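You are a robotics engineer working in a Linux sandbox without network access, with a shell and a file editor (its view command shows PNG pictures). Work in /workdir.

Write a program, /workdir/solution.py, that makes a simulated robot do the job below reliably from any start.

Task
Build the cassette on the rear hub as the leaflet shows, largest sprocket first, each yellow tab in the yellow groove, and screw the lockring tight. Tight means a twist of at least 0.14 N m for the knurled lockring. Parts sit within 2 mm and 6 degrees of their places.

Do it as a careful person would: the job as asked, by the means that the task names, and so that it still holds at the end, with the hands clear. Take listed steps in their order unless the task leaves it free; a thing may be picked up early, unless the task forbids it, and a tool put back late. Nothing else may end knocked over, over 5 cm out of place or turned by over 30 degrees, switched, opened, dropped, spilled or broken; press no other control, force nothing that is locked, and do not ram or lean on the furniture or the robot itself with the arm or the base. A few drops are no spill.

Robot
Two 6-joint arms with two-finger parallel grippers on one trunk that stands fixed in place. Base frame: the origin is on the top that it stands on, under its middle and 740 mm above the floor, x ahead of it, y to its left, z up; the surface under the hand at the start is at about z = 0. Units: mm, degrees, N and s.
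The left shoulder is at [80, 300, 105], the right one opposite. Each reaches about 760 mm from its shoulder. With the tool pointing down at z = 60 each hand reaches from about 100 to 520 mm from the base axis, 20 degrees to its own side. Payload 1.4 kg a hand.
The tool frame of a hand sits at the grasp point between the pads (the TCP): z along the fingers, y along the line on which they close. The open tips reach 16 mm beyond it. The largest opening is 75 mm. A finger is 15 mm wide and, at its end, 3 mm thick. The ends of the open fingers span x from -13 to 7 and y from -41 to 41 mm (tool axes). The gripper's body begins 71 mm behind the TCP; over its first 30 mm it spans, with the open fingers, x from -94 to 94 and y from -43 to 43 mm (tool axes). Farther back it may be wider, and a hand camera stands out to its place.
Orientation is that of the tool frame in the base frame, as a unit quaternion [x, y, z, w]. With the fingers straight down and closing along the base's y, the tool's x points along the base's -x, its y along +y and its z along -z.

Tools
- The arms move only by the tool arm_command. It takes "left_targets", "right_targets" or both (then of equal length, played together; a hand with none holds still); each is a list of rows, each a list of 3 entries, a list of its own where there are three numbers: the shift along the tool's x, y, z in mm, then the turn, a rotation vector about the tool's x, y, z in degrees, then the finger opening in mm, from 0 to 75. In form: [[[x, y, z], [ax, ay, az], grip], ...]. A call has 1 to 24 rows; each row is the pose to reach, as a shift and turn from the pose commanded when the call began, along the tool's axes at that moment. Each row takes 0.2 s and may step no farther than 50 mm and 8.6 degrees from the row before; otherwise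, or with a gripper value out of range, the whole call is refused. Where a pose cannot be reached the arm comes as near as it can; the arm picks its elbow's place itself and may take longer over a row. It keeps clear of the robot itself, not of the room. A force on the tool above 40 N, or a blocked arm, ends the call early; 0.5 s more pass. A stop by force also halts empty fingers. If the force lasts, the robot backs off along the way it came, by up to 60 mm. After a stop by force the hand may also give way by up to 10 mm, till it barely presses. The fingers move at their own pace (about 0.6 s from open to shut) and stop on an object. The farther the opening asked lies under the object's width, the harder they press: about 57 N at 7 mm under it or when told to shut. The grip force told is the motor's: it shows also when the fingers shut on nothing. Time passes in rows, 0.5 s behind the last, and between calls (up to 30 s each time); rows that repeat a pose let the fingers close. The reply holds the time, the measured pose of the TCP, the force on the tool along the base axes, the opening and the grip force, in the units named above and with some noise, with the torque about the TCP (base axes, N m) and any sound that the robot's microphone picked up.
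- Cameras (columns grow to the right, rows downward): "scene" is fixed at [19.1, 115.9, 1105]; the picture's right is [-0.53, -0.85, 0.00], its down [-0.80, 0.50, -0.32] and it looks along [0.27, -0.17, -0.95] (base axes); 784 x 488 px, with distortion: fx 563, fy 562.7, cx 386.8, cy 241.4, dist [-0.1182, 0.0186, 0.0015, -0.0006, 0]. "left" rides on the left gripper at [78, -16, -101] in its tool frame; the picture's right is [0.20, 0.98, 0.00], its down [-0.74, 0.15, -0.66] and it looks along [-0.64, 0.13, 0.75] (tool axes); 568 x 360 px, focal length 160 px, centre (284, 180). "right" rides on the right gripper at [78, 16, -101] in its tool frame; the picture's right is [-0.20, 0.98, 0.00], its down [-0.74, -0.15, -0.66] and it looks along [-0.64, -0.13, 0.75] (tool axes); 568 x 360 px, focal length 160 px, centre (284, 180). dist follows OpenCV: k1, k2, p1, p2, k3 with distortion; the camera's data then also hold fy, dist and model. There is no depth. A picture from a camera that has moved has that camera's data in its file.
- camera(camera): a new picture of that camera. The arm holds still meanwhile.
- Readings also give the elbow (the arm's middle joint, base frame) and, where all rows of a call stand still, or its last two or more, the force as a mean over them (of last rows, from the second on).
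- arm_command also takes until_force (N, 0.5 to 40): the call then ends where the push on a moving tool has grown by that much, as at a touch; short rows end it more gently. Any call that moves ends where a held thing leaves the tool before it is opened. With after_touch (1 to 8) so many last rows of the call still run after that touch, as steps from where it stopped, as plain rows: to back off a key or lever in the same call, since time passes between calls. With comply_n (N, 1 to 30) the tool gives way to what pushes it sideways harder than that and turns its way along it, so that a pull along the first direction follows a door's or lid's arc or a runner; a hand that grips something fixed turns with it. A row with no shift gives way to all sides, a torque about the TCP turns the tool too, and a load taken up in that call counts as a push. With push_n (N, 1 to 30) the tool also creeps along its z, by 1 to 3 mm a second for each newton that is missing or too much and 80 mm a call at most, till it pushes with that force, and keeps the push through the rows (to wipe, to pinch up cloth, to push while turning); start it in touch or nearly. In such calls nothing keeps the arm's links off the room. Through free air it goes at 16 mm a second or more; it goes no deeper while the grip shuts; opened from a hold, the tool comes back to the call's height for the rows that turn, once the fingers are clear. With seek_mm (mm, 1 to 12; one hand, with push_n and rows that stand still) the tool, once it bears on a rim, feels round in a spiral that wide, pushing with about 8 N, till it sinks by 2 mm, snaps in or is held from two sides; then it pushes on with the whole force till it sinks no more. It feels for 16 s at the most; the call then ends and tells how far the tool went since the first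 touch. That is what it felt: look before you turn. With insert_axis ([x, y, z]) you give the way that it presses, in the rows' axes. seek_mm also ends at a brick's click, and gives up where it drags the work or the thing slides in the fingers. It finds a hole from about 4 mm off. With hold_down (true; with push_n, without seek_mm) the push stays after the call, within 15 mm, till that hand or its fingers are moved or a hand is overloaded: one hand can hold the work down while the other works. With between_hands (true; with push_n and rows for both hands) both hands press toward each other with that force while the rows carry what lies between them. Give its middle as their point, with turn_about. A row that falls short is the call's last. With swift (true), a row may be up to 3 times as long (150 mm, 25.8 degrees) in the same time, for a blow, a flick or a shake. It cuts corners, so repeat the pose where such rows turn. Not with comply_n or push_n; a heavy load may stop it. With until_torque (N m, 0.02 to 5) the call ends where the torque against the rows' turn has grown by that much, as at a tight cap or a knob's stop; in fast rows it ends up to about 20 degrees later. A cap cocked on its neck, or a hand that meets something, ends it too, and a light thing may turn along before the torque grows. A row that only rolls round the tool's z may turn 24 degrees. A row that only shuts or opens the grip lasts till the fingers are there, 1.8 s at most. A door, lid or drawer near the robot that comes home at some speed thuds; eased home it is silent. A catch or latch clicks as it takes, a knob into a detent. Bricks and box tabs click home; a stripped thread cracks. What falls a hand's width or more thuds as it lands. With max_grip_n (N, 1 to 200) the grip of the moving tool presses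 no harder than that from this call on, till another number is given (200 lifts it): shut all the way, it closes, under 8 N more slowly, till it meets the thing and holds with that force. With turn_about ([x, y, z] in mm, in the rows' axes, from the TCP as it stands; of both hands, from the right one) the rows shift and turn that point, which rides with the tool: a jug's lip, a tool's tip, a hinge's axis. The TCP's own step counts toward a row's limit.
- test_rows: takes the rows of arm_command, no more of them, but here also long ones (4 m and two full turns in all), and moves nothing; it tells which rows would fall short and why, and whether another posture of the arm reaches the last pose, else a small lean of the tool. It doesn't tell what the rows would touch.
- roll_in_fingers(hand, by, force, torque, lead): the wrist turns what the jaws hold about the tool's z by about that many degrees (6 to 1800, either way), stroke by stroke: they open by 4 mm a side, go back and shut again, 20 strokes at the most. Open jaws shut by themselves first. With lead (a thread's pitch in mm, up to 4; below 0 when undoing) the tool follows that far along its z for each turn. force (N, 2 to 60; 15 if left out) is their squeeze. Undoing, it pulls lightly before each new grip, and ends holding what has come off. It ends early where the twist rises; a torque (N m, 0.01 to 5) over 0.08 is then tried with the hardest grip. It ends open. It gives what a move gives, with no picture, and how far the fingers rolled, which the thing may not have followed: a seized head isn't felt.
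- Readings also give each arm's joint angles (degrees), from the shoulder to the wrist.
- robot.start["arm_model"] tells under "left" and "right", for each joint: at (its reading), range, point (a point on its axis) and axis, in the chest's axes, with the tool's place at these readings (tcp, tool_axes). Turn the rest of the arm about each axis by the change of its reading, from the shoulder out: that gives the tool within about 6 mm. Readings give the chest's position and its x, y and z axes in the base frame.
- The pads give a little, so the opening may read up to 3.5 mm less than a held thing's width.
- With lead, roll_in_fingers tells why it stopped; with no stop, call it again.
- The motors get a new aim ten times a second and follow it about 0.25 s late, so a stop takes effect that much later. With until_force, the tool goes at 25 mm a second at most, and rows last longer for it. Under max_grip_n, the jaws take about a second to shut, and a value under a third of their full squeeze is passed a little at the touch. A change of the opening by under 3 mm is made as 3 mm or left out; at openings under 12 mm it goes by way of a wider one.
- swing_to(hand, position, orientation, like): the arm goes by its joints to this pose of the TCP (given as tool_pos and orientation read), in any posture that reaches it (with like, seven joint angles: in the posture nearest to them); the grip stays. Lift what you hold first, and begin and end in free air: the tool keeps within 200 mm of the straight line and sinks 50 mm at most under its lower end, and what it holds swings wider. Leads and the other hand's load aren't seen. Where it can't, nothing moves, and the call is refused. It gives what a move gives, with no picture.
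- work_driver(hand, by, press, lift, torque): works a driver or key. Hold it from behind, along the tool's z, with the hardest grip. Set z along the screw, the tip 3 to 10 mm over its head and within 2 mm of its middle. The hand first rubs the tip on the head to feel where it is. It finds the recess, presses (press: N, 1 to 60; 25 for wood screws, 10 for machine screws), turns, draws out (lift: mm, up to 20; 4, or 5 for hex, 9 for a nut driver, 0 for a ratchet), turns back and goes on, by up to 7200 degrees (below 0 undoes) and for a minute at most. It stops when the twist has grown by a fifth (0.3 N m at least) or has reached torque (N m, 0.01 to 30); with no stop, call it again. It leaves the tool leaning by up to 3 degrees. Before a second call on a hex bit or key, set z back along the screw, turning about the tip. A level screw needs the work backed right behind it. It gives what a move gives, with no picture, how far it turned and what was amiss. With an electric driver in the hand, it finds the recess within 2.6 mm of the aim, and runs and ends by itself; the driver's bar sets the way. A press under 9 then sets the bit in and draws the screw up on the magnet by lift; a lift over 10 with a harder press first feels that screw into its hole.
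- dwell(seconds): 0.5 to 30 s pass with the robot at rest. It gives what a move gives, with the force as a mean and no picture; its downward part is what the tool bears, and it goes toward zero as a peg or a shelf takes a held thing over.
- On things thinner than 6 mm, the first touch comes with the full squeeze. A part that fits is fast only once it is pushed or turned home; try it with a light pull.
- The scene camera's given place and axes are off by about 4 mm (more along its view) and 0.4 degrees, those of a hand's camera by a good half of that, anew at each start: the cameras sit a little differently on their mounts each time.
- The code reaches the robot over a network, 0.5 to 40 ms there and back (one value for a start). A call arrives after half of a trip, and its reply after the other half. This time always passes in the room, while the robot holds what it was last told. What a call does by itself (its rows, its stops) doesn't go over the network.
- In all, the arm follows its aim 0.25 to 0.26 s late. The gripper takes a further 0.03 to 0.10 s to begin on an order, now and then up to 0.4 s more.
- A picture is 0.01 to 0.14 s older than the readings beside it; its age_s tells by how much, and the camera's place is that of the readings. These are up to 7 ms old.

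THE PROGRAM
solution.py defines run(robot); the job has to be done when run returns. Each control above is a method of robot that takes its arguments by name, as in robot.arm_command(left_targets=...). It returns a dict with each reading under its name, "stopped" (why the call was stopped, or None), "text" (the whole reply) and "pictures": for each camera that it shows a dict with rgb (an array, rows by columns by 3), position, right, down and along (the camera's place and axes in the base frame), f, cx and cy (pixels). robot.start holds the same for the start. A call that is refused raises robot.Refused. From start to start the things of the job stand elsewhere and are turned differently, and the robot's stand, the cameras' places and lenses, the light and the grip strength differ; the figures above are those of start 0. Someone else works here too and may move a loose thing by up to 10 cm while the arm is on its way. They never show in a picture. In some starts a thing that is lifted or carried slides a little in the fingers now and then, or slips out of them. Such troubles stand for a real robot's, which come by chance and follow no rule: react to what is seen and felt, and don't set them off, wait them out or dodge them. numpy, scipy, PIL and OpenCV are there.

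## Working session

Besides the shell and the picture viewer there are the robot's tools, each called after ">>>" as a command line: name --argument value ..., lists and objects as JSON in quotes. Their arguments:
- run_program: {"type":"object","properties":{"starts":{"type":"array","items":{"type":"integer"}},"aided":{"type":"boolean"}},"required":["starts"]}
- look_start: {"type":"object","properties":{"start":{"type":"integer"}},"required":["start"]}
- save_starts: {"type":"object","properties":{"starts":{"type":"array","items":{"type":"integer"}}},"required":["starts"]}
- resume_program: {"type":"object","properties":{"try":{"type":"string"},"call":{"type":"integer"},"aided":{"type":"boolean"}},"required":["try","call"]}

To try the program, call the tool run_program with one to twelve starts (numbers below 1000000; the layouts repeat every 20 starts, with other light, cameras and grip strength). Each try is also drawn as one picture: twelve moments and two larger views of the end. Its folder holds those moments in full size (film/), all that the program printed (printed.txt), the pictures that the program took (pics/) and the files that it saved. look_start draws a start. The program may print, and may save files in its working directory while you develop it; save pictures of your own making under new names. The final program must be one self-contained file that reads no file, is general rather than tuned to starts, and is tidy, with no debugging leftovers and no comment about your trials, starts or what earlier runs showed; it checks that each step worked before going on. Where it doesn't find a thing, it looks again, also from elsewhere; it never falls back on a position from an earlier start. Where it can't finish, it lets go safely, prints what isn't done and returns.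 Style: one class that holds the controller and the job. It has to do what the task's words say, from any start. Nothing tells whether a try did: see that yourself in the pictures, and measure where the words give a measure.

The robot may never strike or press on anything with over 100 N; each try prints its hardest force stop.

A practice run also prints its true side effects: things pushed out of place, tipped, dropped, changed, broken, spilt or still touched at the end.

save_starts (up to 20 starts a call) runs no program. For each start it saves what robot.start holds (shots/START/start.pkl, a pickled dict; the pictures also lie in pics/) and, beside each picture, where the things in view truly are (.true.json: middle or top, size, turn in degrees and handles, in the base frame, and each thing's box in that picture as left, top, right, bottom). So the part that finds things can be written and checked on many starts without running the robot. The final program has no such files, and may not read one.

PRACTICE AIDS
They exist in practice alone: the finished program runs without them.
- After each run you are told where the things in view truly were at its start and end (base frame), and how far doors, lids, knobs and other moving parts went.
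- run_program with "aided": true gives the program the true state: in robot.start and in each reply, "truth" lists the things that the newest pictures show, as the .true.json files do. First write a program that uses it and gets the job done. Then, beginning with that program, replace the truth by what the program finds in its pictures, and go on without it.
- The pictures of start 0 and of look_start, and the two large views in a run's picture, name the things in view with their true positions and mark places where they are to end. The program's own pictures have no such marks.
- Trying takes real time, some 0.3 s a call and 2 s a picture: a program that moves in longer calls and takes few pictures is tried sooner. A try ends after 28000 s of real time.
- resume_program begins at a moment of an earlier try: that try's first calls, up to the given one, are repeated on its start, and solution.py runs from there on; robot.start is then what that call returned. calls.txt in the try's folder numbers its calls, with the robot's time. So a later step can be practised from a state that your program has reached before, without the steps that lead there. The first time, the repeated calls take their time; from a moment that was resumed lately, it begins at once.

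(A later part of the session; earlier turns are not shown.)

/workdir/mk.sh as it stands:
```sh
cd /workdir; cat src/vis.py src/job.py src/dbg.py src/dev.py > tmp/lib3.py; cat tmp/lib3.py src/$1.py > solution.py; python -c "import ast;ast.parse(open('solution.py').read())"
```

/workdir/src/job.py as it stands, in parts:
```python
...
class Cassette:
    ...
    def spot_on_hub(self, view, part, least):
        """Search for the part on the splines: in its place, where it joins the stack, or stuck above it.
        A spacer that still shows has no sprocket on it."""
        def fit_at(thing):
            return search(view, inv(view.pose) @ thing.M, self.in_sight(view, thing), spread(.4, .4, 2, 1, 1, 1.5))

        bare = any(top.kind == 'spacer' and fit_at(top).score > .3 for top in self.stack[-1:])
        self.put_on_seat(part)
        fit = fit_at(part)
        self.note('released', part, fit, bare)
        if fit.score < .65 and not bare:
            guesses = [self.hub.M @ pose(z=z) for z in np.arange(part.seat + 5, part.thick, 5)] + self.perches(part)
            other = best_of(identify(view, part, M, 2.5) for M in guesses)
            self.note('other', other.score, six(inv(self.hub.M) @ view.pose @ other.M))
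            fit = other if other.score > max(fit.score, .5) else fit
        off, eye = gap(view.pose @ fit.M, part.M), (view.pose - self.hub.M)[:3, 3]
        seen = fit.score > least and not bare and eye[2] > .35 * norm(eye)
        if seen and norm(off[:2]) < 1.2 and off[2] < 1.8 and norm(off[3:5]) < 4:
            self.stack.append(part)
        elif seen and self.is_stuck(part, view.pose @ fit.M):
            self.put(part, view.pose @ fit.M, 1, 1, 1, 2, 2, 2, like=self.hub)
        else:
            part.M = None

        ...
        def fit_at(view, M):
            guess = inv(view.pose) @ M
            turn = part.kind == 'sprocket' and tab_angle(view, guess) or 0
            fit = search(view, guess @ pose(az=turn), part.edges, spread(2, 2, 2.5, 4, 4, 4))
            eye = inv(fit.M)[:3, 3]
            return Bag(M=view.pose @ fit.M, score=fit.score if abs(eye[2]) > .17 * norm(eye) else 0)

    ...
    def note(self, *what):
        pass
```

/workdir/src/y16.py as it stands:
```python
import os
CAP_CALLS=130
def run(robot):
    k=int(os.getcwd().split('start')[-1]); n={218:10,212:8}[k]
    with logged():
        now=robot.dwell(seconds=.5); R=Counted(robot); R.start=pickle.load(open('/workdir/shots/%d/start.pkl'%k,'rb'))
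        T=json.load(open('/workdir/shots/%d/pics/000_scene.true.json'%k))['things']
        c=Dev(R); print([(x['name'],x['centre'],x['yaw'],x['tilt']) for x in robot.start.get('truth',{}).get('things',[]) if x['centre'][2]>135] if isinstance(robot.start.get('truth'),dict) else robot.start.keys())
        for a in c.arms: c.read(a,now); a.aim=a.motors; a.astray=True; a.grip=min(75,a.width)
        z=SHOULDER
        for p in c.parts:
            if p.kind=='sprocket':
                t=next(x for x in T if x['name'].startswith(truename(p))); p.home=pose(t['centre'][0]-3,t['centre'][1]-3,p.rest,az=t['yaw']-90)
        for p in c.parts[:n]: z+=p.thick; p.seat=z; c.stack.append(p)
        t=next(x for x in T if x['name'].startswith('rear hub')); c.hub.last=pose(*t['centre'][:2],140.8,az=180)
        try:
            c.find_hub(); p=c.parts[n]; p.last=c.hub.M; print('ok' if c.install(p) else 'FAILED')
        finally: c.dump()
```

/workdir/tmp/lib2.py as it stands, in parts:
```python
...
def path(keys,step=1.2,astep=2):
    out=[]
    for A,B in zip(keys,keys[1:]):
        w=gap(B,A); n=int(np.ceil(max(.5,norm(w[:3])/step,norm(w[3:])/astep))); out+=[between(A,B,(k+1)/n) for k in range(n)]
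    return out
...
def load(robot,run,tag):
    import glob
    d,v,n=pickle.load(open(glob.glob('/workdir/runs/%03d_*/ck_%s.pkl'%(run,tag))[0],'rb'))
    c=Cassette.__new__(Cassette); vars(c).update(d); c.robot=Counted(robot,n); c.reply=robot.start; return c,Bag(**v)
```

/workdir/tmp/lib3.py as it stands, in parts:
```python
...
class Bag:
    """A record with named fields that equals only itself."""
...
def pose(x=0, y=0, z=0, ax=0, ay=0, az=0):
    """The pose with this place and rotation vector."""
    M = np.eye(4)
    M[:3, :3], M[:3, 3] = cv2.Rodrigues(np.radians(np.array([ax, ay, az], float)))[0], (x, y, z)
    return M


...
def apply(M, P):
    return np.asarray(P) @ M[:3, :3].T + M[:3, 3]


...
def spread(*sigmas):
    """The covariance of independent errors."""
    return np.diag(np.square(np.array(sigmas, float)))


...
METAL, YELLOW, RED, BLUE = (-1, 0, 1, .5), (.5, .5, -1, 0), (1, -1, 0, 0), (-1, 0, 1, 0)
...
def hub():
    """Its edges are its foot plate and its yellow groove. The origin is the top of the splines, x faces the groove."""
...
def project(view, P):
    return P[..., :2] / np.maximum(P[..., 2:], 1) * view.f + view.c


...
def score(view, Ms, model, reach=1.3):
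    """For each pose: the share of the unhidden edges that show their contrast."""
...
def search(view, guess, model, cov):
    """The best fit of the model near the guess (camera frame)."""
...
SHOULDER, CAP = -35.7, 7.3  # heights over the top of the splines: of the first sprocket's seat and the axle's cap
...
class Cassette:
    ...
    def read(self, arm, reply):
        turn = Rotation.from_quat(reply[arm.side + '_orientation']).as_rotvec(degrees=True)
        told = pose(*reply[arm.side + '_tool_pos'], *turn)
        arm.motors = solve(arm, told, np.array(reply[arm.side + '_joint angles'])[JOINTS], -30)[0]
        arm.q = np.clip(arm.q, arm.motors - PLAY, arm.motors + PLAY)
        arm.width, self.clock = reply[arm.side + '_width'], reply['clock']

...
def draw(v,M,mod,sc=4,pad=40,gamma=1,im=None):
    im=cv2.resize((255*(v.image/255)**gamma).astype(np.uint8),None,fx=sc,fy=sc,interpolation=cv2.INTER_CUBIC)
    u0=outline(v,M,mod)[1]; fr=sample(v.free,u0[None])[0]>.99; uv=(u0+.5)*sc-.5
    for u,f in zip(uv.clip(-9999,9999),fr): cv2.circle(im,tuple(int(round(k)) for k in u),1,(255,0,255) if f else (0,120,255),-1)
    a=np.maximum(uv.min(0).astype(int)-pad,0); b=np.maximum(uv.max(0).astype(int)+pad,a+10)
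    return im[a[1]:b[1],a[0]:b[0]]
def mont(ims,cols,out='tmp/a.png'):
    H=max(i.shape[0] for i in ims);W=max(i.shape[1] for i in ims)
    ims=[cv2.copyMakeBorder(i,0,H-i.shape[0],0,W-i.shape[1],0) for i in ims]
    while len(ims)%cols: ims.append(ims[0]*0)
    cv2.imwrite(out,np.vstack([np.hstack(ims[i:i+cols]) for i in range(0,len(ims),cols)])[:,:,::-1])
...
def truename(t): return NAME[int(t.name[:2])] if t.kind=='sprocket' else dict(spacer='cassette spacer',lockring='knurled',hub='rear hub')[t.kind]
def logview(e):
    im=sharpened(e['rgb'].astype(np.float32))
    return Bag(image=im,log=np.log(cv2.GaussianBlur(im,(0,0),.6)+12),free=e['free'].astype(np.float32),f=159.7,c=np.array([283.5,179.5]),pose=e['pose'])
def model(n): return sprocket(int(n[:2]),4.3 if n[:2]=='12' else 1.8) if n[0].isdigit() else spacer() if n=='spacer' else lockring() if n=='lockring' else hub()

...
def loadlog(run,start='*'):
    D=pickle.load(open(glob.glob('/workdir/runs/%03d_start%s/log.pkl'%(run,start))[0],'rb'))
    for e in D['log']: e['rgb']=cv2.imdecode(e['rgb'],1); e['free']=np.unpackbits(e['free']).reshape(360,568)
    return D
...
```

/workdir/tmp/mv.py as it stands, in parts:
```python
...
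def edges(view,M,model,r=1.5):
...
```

```bash
cd /workdir && cat > tmp/rs2.py <<'E'
import re,glob,numpy as np
from collections import defaultdict
N=defaultdict(list);P=defaultdict(list)
for f in sorted(glob.glob('runs/05[0-6]_start*/log.txt')):
    t=open(f).read()
    for seg in re.split(r'(?=#\d+ \w\w (?:[lr]\d|salv))',t)[1:]:
        name=seg.split()[1]
        for m in re.finditer(r'( bare)? rel (\d+) ([\d.-]+) ([\d.-]+) (TRUE[^\n]*)?\n( other ([\d.]+))?',seg):
            if m[5] and '[]' not in m[5]: N[name].append((float(m[3]),float(m[4]),float(m[7] or 0),f[5:17],m[2],bool(m[1]),m[5][5:60]))
for k,v in sorted(N.items()):
    print(k,len(v))
    for x in sorted(v)[::-1][:7]: print('    ',*x)
E
python tmp/rs2.py
```

```text
12 3
     0.66 -3.0 0.0 055_start18/ 49 True [([305.0, -28.0, 140.0], -83.0, 25)] want 109.8
     0.56 -2.8 0.0 055_start18/ 47 True [([305.0, -28.0, 140.0], -83.0, 25)] want 109.8
     0.42 2.6 0.0 055_start18/ 48 True [([305.0, -28.0, 140.0], -83.0, 25)] want 109.8
14 5
     0.3 -2.4 0.0 055_start7/l 77 True [([355.0, -79.0, 138.0], -92.0, 32)] want 114.6
     0.28 -2.2 0.0 055_start7/l 76 True [([355.0, -79.0, 138.0], -92.0, 32)] want 114.6
     0.26 -0.0 0.0 055_start7/l 75 True [([355.0, -79.0, 138.0], -92.0, 32)] want 114.6
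     0.15 -0.1 0.29 053_start9/l 52 False [([428.0, -348.0, 17.0], -104.0, 0)] want 106.0
     0.12 2.1 0.26 053_start9/l 51 False [([428.0, -348.0, 17.0], -104.0, 0)] want 106.0
16 3
     0.46 5.6 0.76 055_start7/l 41 False [([346.0, -84.0, 138.0], -87.0, 30)] want 110.3
     0.41 6.2 0.74 055_start7/l 42 False [([346.0, -84.0, 138.0], -87.0, 30)] want 110.3
     0.41 -3.1 0.0 055_start7/l 43 True [([346.0, -84.0, 138.0], -87.0, 30)] want 110.3
18 78
     0.45 1.3 0.49 055_start6/l 21 False [([349.0, -84.0, 138.0], -94.0, 35)] want 106.0
     0.45 0.3 0.33 055_start6/l 45 False [([349.0, -84.0, 138.0], -94.0, 35)] want 106.0
     0.44 1.5 0.39 055_start6/l 27 False [([349.0, -84.0, 138.0], -94.0, 35)] want 106.0
     0.43 0.5 0.39 055_start6/l 42 False [([349.0, -84.0, 138.0], -94.0, 35)] want 106.0
     0.42 -5.9 0.74 054_start106 174 False [([346.0, -77.0, 141.0], -87.0, 4)] want 127.5
     0.41 0.2 0.48 055_start6/l 18 False [([349.0, -84.0, 138.0], -94.0, 35)] want 106.0
     0.4 0.4 0.36 055_start6/l 33 False [([349.0, -84.0, 138.0], -94.0, 35)] want 106.0
20 6
     0.35 8.3 0.67 055_start1/l 78 False [([349.0, -25.0, 138.0], -90.0, 34)] want 110.3
     0.34 3.4 0.77 055_start1/l 76 False [([349.0, -25.0, 138.0], -90.0, 34)] want 110.3
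     0.32 5.4 0.8 055_start1/l 61 False [([349.0, -35.0, 139.0], -84.0, 28)] want 110.3
     0.27 -1.3 0.82 055_start1/l 60 False [([349.0, -35.0, 139.0], -84.0, 28)] want 110.3
     0.27 -3.5 0.0 055_start1/l 77 True [([349.0, -25.0, 138.0], -90.0, 34)] want 110.3
     0.23 -2.1 0.0 055_start1/l 62 True [([349.0, -35.0, 139.0], -84.0, 28)] want 110.3
22 9
     0.33 0.5 0.65 055_start5/l 51 False [([350.0, -73.0, 138.0], -90.0, 32)] want 110.3
     0.32 -3.6 0.0 055_start5/l 33 True [([353.0, -84.0, 138.0], -90.0, 33)] want 110.3
     0.28 -4.3 0.0 055_start5/l 73 True [([347.0, -76.0, 138.0], -89.0, 34)] want 110.3
     0.27 -3.5 0.71 055_start5/l 52 False [([350.0, -73.0, 138.0], -90.0, 32)] want 110.3
     0.26 7.0 0.62 055_start5/l 32 False [([353.0, -84.0, 138.0], -90.0, 33)] want 110.3
     0.25 1.3 0.49 055_start5/l 71 False [([347.0, -76.0, 138.0], -89.0, 34)] want 110.3
     0.22 -2.6 0.51 055_start5/l 31 False [([353.0, -84.0, 138.0], -90.0, 33)] want 110.3
24 7
     0.43 -4.0 0.42 054_start101 65 False [([406.0, 32.0, 20.0], -141.0, 11)] want 114.6
     0.39 -2.8 0.44 054_start101 79 False [([406.0, 32.0, 20.0], -141.0, 11)] want 114.6
     0.3 -0.7 0.35 054_start101 78 False [([406.0, 32.0, 20.0], -141.0, 11)] want 114.6
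     0.29 5.1 0.0 055_start9/l 36 True [([414.0, 40.0, 19.0], -74.0, 10)] want 110.3
     0.29 -2.8 0.35 054_start101 64 False [([406.0, 32.0, 20.0], -141.0, 11)] want 114.6
     0.26 -0.3 0.0 055_start9/l 38 True [([414.0, 40.0, 19.0], -74.0, 10)] want 110.3
     0.13 1.1 0.0 055_start9/l 37 True [([414.0, 40.0, 19.0], -74.0, 10)] want 110.3
26 3
     0.3 2.3 0.46 055_start2/l 18 False [([359.0, 39.0, 126.0], -171.0, 69)] want 106.0
     0.22 -2.1 0.0 055_start2/l 16 False [([359.0, 39.0, 126.0], -171.0, 69)] want 106.0
     0.2 -0.8 0.21 055_start2/l 17 False [([359.0, 39.0, 126.0], -171.0, 69)] want 106.0
28 81
     0.93 2.7 0.0 056_start122 18 False [([350.0, 20.0, 109.0], -90.0, 8)] want 106.0
     0.36 7.9 0.79 055_start0/l 46 False [([349.0, -135.0, 138.0], -90.0, 33)] want 106.0
     0.35 6.0 0.76 053_start8/l 46 False [([352.0, -125.0, 138.0], -101.0, 31)] want 106.0
     0.33 5.6 0.76 053_start8/l 36 False [([352.0, -125.0, 138.0], -101.0, 31)] want 106.0
     0.33 -5.0 0.3 054_start105 16 False [([369.0, -73.0, 127.0], -66.0, 68)] want 106.0
     0.32 6.0 0.62 053_start8/l 32 False [([352.0, -125.0, 138.0], -101.0, 31)] want 106.0
     0.32 4.5 0.48 053_start8/l 48 False [([352.0, -125.0, 138.0], -101.0, 31)] want 106.0
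sp 54
     0.78 -0.9 0.0 054_start101 55 False [([348.0, -26.0, 137.0], -109.0, 40)] want 112.5
     0.63 10.8 0.84 055_start7/l 22 False [([347.0, -79.0, 136.0], -94.0, 35)] want 108.2
     0.57 1.0 0.64 054_start103 30 False [([428.0, -448.0, 17.0], -104.0, 0)] want 110.3
     0.56 0.9 0.63 054_start103 62 False [([428.0, -448.0, 17.0], -104.0, 0)] want 110.3
     0.56 0.9 0.55 054_start101 32 False [([428.0, -348.0, 17.0], -104.0, 0)] want 110.3
     0.55 0.9 0.62 054_start103 66 False [([428.0, -448.0, 17.0], -104.0, 0)] want 110.3
     0.54 1.1 0.6 054_start103 26 False [([428.0, -448.0, 17.0], -104.0, 0)] want 110.3
```

```bash
cd /workdir && cat > tmp/ov.py <<'E'
import sys; sys.path.insert(0,'tmp')
from lib3 import *
ims=[]
for run,st,tag in [(56,124,'16-'),(56,137,'16-'),(56,121,'16-'),(56,129,'14-'),(56,120,'18-'),(56,124,'18-')]:
    L=loadlog(run,st)['log']; e=[e for e in L if e['tag']=='rel '+tag][-1]; v=logview(e); v.image=e['rgb'].astype(np.float32); v.log=np.log(cv2.GaussianBlur(v.image,(0,0),.6)+12)
    t=model(tag); hubM=e['things'][0][1]; seat=e['stack'][-1][1]+t.thick; G=inv(v.pose)@hubM@pose(z=seat)
    f=search(v,G,t.edges,spread(.4,.4,2,1,1,1.5)); n=int(tag[:2])
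    parts=[t.edges[:5*n],t.edges[5*n:6*n],t.edges[6*n:-10],t.edges[-10:]]
    print(st,tag,'%.2f'%f.score,f.step,[round(score(v,f.M[None],p)[0],2) for p in parts],'half',round(score(v,(f.M@pose(az=180/n))[None],t.edges[:6*n])[0],2))
    ims+= [draw(v,f.M,t.edges[:1],5,0)[:0]] and [draw(v,f.M,t.edges,5,30)]
mont(ims,3)
E
python tmp/ov.py
```

```text
124 16- 0.48 [ 0.02  0.03  0.3   0.25 -0.12  0.56] [np.float64(0.4), np.float64(0.28), np.float64(0.61), np.float64(1.0)] half 0.19
137 16- 0.50 [-0.06 -0.1  -0.29  0.19 -0.3  -0.  ] [np.float64(0.43), np.float64(0.4), np.float64(0.57), np.float64(1.0)] half 0.22
121 16- 0.50 [-0.15 -0.21 -0.01  0.08 -0.25  0.12] [np.float64(0.43), np.float64(0.37), np.float64(0.59), np.float64(1.0)] half 0.24
129 14- 0.59 [-0.02  0.06 -0.7   0.12  0.11  0.15] [np.float64(0.51), np.float64(0.35), np.float64(0.77), np.float64(1.0)] half 0.23
120 18- 0.61 [-0.02 -0.16 -0.4   0.23 -0.25  0.06] [np.float64(0.57), np.float64(0.43), np.float64(0.68), np.float64(1.0)] half 0.24
124 18- 0.66 [ 0.17  0.    0.09  0.1   0.34 -0.09] [np.float64(0.65), np.float64(0.58), np.float64(0.6), np.float64(1.0)] half 0.25
```

View /workdir/tmp/a.png

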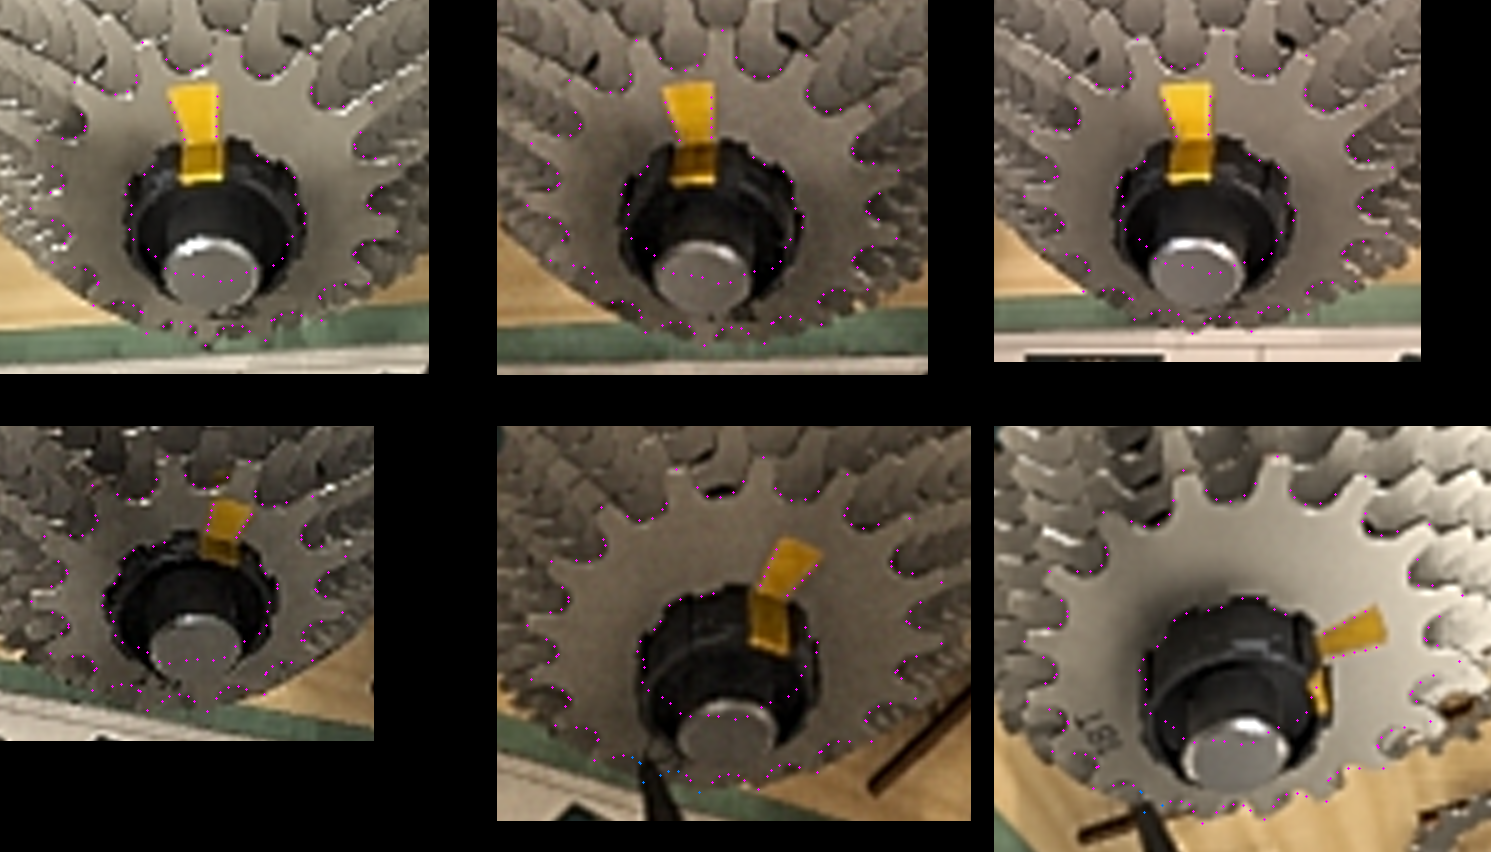

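```bash
cd /workdir && cat > tmp/tb.py <<'E'
import sys; sys.path.insert(0,'tmp')
from lib3 import *
from collections import defaultdict
R=defaultdict(list)
for run in (55,54,56):
  for d in sorted(glob.glob('runs/%03d_start*'%run)):
    try: L=pickle.load(open(d+'/log.pkl','rb'))['log']
    except Exception: continue
    for i,e in enumerate(L):
        if not e['tag'].startswith('rel') or not e['tag'][4].isdigit() or 'things' not in e: continue
        t=model(e['tag'][4:]); T=e['truth']; T=T.get('things',[]) if isinstance(T,dict) else T; T=[x for x in T if x['name'].startswith(truename(t))]
        seat=(e['stack'][-1][1] if e['stack'] else SHOULDER)+t.thick; ok=bool(T) and abs(T[0]['centre'][2]-(140.8+seat-t.thick/2))<1.2
        if e['stack'] and e['stack'][-1][0]!='spacer' and t.thick<4: continue
        if sum(1 for x in R[ok] if x[3]==d[5:] and x[2]==e['tag'])>4: continue
        im=cv2.imdecode(e['rgb'],1).astype(np.float32); v=Bag(image=im,log=np.log(cv2.GaussianBlur(im,(0,0),.6)+12),free=np.unpackbits(e['free']).reshape(360,568).astype(np.float32),f=159.7,c=np.array([283.5,179.5]),pose=e['pose'])
        hubM=e['things'][0][1]
        if hubM is None: continue
        G=inv(v.pose)@hubM@pose(z=seat); f=search(v,G,t.edges,spread(.4,.4,2,1,1,1.5))
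        R[ok].append((round(score(v,f.M[None],t.edges[-10:])[0],2),round(f.score,2),e['tag'],d[5:],i,round(f.step[2],1),T and (T[0]['centre'][2],T[0]['tilt'])))
print(len(R[True]),len(R[False]))
for x in sorted(R[True])[:14]: print('T',*x)
for x in sorted(R[False])[::-1][:30]: print('F',*x)
E
python tmp/tb.py
```

```text
186 63
T 1.0 0.48 rel 16- 056_start124 121 0.3 (132.0, 0)
T 1.0 0.5 rel 16- 056_start121 117 -0.0 (132.0, 0)
T 1.0 0.5 rel 16- 056_start137 117 -0.3 (132.0, 0)
T 1.0 0.53 rel 16- 054_start104 114 -0.1 (132.0, 0)
T 1.0 0.55 rel 16- 055_start7 53 -1.0 (110.0, 0)
T 1.0 0.56 rel 16- 054_start102 144 -0.4 (132.0, 0)
T 1.0 0.56 rel 16- 054_start107 148 -0.5 (132.0, 0)
T 1.0 0.56 rel 16- 054_start118 114 -0.3 (132.0, 0)
T 1.0 0.56 rel 16- 056_start120 137 -0.0 (132.0, 0)
T 1.0 0.56 rel 18- 054_start107 131 0.1 (127.0, 0)
T 1.0 0.57 rel 26- 054_start107 38 0.2 (110.0, 0)
T 1.0 0.58 rel 16- 056_start129 136 -0.1 (132.0, 0)
T 1.0 0.58 rel 22- 054_start107 70 0.0 (119.0, 0)
T 1.0 0.59 rel 14- 054_start107 167 -0.2 (136.0, 0)
F 1.0 0.89 rel 28- 056_start122 18 2.7 (109.0, 8)
F 1.0 0.29 rel 20- 055_start1 62 -1.7 (139.0, 28)
F 0.99 0.43 rel 26- 054_start109 26 1.9 (17.0, 0)
F 0.96 0.43 rel 26- 054_start101 31 1.9 (17.0, 0)
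F 0.95 0.44 rel 24- 054_start101 79 -1.7 (20.0, 11)
F 0.95 0.41 rel 14- 055_start7 77 -4.5 (138.0, 32)
F 0.94 0.32 rel 14- 055_start7 75 4.2 (138.0, 32)
F 0.92 0.3 rel 24- 055_start9 36 5.1 (19.0, 10)
F 0.91 0.36 rel 26- 054_start103 29 1.5 (17.0, 0)
F 0.91 0.19 rel 24- 055_start9 37 -1.8 (19.0, 10)
F 0.89 0.33 rel 24- 054_start101 78 -0.5 (20.0, 11)
F 0.89 0.32 rel 14- 055_start7 76 -1.9 (138.0, 32)
F 0.89 0.31 rel 22- 055_start5 33 -3.5 (138.0, 33)
F 0.87 0.42 rel 16- 055_start7 41 1.5 (138.0, 30)
F 0.86 0.34 rel 24- 054_start101 64 -0.6 (20.0, 11)
F 0.84 0.42 rel 26- 054_start109 27 -0.5 (17.0, 0)
F 0.84 0.37 rel 26- 054_start103 25 1.5 (17.0, 0)
F 0.83 0.56 rel 26- 054_start101 32 0.9 (17.0, 0)
F 0.83 0.39 rel 26- 054_start102 32 0.9 (17.0, 0)
F 0.83 0.29 rel 24- 055_start9 38 -1.2 (19.0, 10)
F 0.83 0.23 rel 22- 055_start5 31 -2.5 (138.0, 33)
F 0.81 0.38 rel 26- 054_start103 28 0.8 (17.0, 0)
F 0.8 0.4 rel 18- 054_start106 118 -6.7 (143.0, 28)
F 0.79 0.31 rel 18- 054_start106 103 -0.4 (141.0, 25)
F 0.72 0.41 rel 26- 054_start102 33 1.4 (17.0, 0)
F 0.7 0.46 rel 24- 054_start101 65 -3.9 (20.0, 11)
F 0.67 0.27 rel 22- 055_start5 52 -3.1 (138.0, 32)
F 0.59 0.42 rel 16- 055_start7 43 -3.3 (138.0, 30)
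F 0.54 0.33 rel 18- 054_start106 131 6.1 (139.0, 22)
F 0.53 0.33 rel 18- 054_start106 130 6.3 (139.0, 22)
```

```bash
cd /workdir && python - <<'E'
s=open('src/job.py').read()
def rep(a,b,n=1):
    global s
    assert s.count(a)==n,(s.count(a),a)
    s=s.replace(a,b)
rep('''        fit = fit_at(part)
        self.note('released', part, fit, bare)
''','''        fit = fit_at(part)
        if part.kind == 'sprocket':  # grey teeth over grey ones show faintly, but the tab has to show plainly
            fit.score += .12 if score(view, fit.M[None], part.edges[part.edges[:, 12] == YELLOW[2]])[0] > .95 else -.2
        self.note('released', part, fit, bare)
''')
open('src/job.py','w').write(s)
E
sh mk.sh y16; sed -n 440,444p runs/057_start218/calls.txt; sed -n 549,553p runs/057_start212/calls.txt
```

```text
440 572.8 s camera
441 574.4 s arm_command
442 575.9 s arm_command
443 575.9 s camera
444 578.6 s arm_command
549 711.9 s camera
550 713.7 s arm_command
551 715.2 s arm_command
552 715.2 s camera
553 717.9 s arm_command
```

>>> resume_program --try "057_start218" --call 443 --aided true

```text
start 218: the program ran to its end; ended at 577 s after 1 calls; force stops 0; side effects: none; picture: runs/060_start218/film.png
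truly, at the start (base frame, mm): twenty eight tooth sprocket middle [375.0, 285.0, 17.0], turned -82.0 degrees; cassette spacer middle [176.0, 194.0, 17.0], turned -90.0 degrees; twenty six tooth sprocket middle [378.0, -348.0, 17.0], turned -104.0 degrees; cassette spacer middle [176.0, 119.0, 17.0], turned -90.0 degrees; twenty four tooth sprocket middle [385.0, 140.0, 17.0], turned -85.0 degrees; cassette spacer middle [176.0, 44.0, 17.0], turned -90.0 degrees; twenty two tooth sprocket middle [388.0, -210.0, 17.0], turned -73.0 degrees; cassette spacer middle [176.0, -31.0, 17.0], turned -90.0 degrees; twenty tooth sprocket middle [235.0, 300.0, 17.0], turned -99.0 degrees; cassette spacer middle [176.0, -106.0, 17.0], turned -90.0 degrees; eighteen tooth sprocket middle [245.0, -365.0, 17.0], turned -78.0 degrees; cassette spacer middle [176.0, -181.0, 17.0], turned -90.0 degrees; sixteen tooth sprocket middle [260.0, 185.0, 17.0], turned -96.0 degrees; cassette spacer middle [176.0, -256.0, 17.0], turned -90.0 degrees; fourteen tooth sprocket middle [270.0, -258.0, 17.0], turned -106.0 degrees; twelve tooth sprocket middle [270.0, 92.0, 18.0], turned -80.0 degrees
truly, at the end (base frame, mm): twenty eight tooth sprocket middle [301.0, -30.0, 106.0], turned -90.0 degrees; twenty six tooth sprocket middle [301.0, -30.0, 110.0], turned -90.0 degrees; twenty four tooth sprocket middle [301.0, -30.0, 115.0], turned -90.0 degrees; twenty two tooth sprocket middle [301.0, -30.0, 119.0], turned -90.0 degrees; twenty tooth sprocket middle [301.0, -30.0, 123.0], turned -90.0 degrees; eighteen tooth sprocket middle [302.0, -27.0, 141.0], turned -90.0 degrees; cassette spacer middle [176.0, -181.0, 17.0], turned -90.0 degrees; sixteen tooth sprocket middle [260.0,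 185.0, 17.0], turned -96.0 degrees; cassette spacer middle [176.0, -256.0, 17.0], turned -90.0 degrees; fourteen tooth sprocket middle [270.0, -258.0, 17.0], turned -106.0 degrees; twelve tooth sprocket middle [270.0, 93.0, 18.0], turned -80.0 degrees; knurled lockring middle [239.0, -131.0, 15.0], turned 16.0 degrees; rear hub middle [301.0, -30.0, 79.0], turned -90.0 degrees; cassette board middle [300.0, -30.0, 8.0], turned -90.0 degrees; cassette leaflet middle [581.0, -57.0, 133.0], turned -90.0 degrees
 t=next(x for x in T if x['name'].startswith('rear hub')); c.hub.last=pose(*t['centre'][:2],140.8,az=180)
StopIteration
```

```bash
cd /workdir && cat runs/060_start218/log.txt | head -5 | cut -c1-900; python - <<'E'
s=open('/workdir/src/y16.py').read()
s=s.replace("t=next(x for x in T if x['name'].startswith('rear hub')); c.hub.last=pose(*t['centre'][:2],140.8,az=180)","t=T[0]['centre']; c.hub.last=pose(t[0]-75,t[1]-315,140.8,az=180)")
open('/workdir/src/y16.py','w').write(s)
E
sh mk.sh y16
```

```text
dict_keys(['stopped', 'text', 'clock', 'left_tool_pos', 'left_orientation', 'left_ft_force', 'left_wrist_torque', 'left_width', 'left_finger_force', 'left_joint angles', 'left_elbow', 'right_tool_pos', 'right_orientation', 'right_ft_force', 'right_wrist_torque', 'right_width', 'right_finger_force', 'right_joint angles', 'right_elbow', 'chest position', 'chest axes', 'taken', 'truth', 'pictures', 'arm_model'])
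Traceback (most recent call last):
  File "solution.py", line 1535, in logged
    try: yield
         ^^^^^
```

>>> resume_program --try "057_start218" --call 443 --aided true

```text
start 218: the program ran to its end; ended at 737 s after 104 calls; force stops 0; side effects: none; picture: runs/061_start218/film.png
truly, at the start (base frame, mm): twenty eight tooth sprocket middle [375.0, 285.0, 17.0], turned -82.0 degrees; cassette spacer middle [176.0, 194.0, 17.0], turned -90.0 degrees; twenty six tooth sprocket middle [378.0, -348.0, 17.0], turned -104.0 degrees; cassette spacer middle [176.0, 119.0, 17.0], turned -90.0 degrees; twenty four tooth sprocket middle [385.0, 140.0, 17.0], turned -85.0 degrees; cassette spacer middle [176.0, 44.0, 17.0], turned -90.0 degrees; twenty two tooth sprocket middle [388.0, -210.0, 17.0], turned -73.0 degrees; cassette spacer middle [176.0, -31.0, 17.0], turned -90.0 degrees; twenty tooth sprocket middle [235.0, 300.0, 17.0], turned -99.0 degrees; cassette spacer middle [176.0, -106.0, 17.0], turned -90.0 degrees; eighteen tooth sprocket middle [245.0, -365.0, 17.0], turned -78.0 degrees; cassette spacer middle [176.0, -181.0, 17.0], turned -90.0 degrees; sixteen tooth sprocket middle [260.0, 185.0, 17.0], turned -96.0 degrees; cassette spacer middle [176.0, -256.0, 17.0], turned -90.0 degrees; fourteen tooth sprocket middle [270.0, -258.0, 17.0], turned -106.0 degrees; twelve tooth sprocket middle [270.0, 92.0, 18.0], turned -80.0 degrees
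truly, at the end (base frame, mm): twenty eight tooth sprocket middle [301.0, -30.0, 106.0], turned -90.0 degrees; twenty six tooth sprocket middle [301.0, -30.0, 110.0], turned -90.0 degrees; twenty four tooth sprocket middle [301.0, -30.0, 115.0], turned -90.0 degrees; twenty two tooth sprocket middle [301.0, -30.0, 119.0], turned -90.0 degrees; twenty tooth sprocket middle [301.0, -30.0, 123.0], turned -90.0 degrees; eighteen tooth sprocket middle [301.0, -30.0, 127.0], turned -90.0 degrees; cassette spacer middle [176.0, -180.0, 17.0], turned -90.0 degrees; sixteen tooth sprocket middle [260.0, 185.0, 17.0], turned -96.0 degrees; cassette spacer middle [176.0, -255.0, 17.0], turned -90.0 degrees; fourteen tooth sprocket middle [270.0, -258.0, 17.0], turned -106.0 degrees; twelve tooth sprocket middle [270.0, 93.0, 18.0], turned -80.0 degrees; knurled lockring middle [239.0, -131.0, 15.0], turned 16.0 degrees; rear hub middle [301.0, -30.0, 79.0], turned -90.0 degrees; cassette board middle [300.0, -30.0, 8.0], turned -90.0 degrees; cassette leaflet middle [581.0, -57.0, 133.0], turned -90.0 degrees; green lead middle [236.0, -660.0, 3.0]
l 1.3 -0.2 -0.1 -0.8 5.4; level -0.1 -0.5 -0.1 -0.1 5.9; hooked -0.1 -0.5 -0.1 -0.1 5.9 -0.4 p1.0; rel 29 0.74 -0.0 
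ok
```

```bash
cd /workdir && tail -n +2 runs/061_start218/log.txt | cut -c1-900; cat > tmp/ob.py <<'E'
import sys; sys.path.insert(0,'tmp')
from lib3 import *
run,st,name=int(sys.argv[1]),int(sys.argv[2]),sys.argv[3]; L=loadlog(run,st)['log']; ims=[]
for i in map(int,sys.argv[4:]):
    e=L[i]; v=logview(e); v.image=e['rgb'].astype(np.float32); hubM=e['things'][0][1]
    T=e['truth']; T=T.get('things',[]) if isinstance(T,dict) else T; print(i,e['n'],[(x['centre'],x['yaw'],x['tilt']) for x in T if x['name'].startswith(truename(model(name)))])
    u=project(v,apply(inv(v.pose),hubM[:3,3])).round().astype(int); im=np.pad(e['rgb'],((70,70),(70,70),(0,0)))[u[1]:u[1]+140,u[0]:u[0]+140]
    ims.append(cv2.resize(im,None,fx=3.5,fy=3.5,interpolation=cv2.INTER_CUBIC))
mont(ims,3)
E
python tmp/ob.py 61 218 18 1 2 3 4 5 6
```

```text
 resync -0.2 0.6 -0.2 0.5 0.1 0.1; resync -0.2 0.6 0.2 -0.5 -0.3 -0.1; spotted 1 296.8 -41.0 84.4 y268 t1 [('301.0 -30.0 79.0', -90.0, 0)]; rel 2 0.21 4.1 TRUE [([302.0, -27.0, 141.0], -90.0, 18)] want 127.5
 other 0.87 -0.9 -2.9 1.9 15.6 -4.5 0.8; rel 3 0.02 3.9 TRUE [([302.0, -27.0, 141.0], -90.0, 18)] want 127.5
 other 0.53 -0.7 -3.8 1.3 12.9 -6.1 3.1; rel 4 0.14 5.1 TRUE [([302.0, -27.0, 141.0], -90.0, 18)] want 127.5
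 other 0.77 -0.5 -3.6 1.8 17.1 -5.2 -0.5; askew 0.80 -1.3 4.3 3.9 15.2 -4.4 0.1 t17 hub 303.8 -31.0 141.9 [([302.0, -27.0, 141.0], -90.0, 18)];#22 18 salvage r slope 25 home 232.0 297.0 take 0.3 0.9 -0.3 true [('302.0 -27.0 141.0', -90.0, 18)]; spotted 12 232.1 299.1 16.9 y266 t0 [('234.0 295.0 17.0', -94.0, 0)];#49 18 l14,20; g -1.2 p2.1; g -1.5 p1.0; g -1.5 p1.5; level 1.3 -0.2 -0.1 -0.8 5.4; level -0.1 -0.5 -0.1 -0.1 5.9; hooked -0.1 -0.5 -0.1 -0.1 5.9 -0.4 p1.0; rel 29 0.74 -0.0 
ok
1 7 [([302.0, -27.0, 141.0], -90.0, 18)]Traceback (most recent call last):
  File "/workdir/tmp/ob.py", line 7, in <module>
    u=project(v,apply(inv(v.pose),hubM[:3,3])).round().astype(int); im=np.pad(e['rgb'],((70,70),(70,70),(0,0)))[u[1]:u[1]+140,u[0]:u[0]+140]
                                  ~~~~^^^^^^
TypeError: 'NoneType' object is not subscriptable
```

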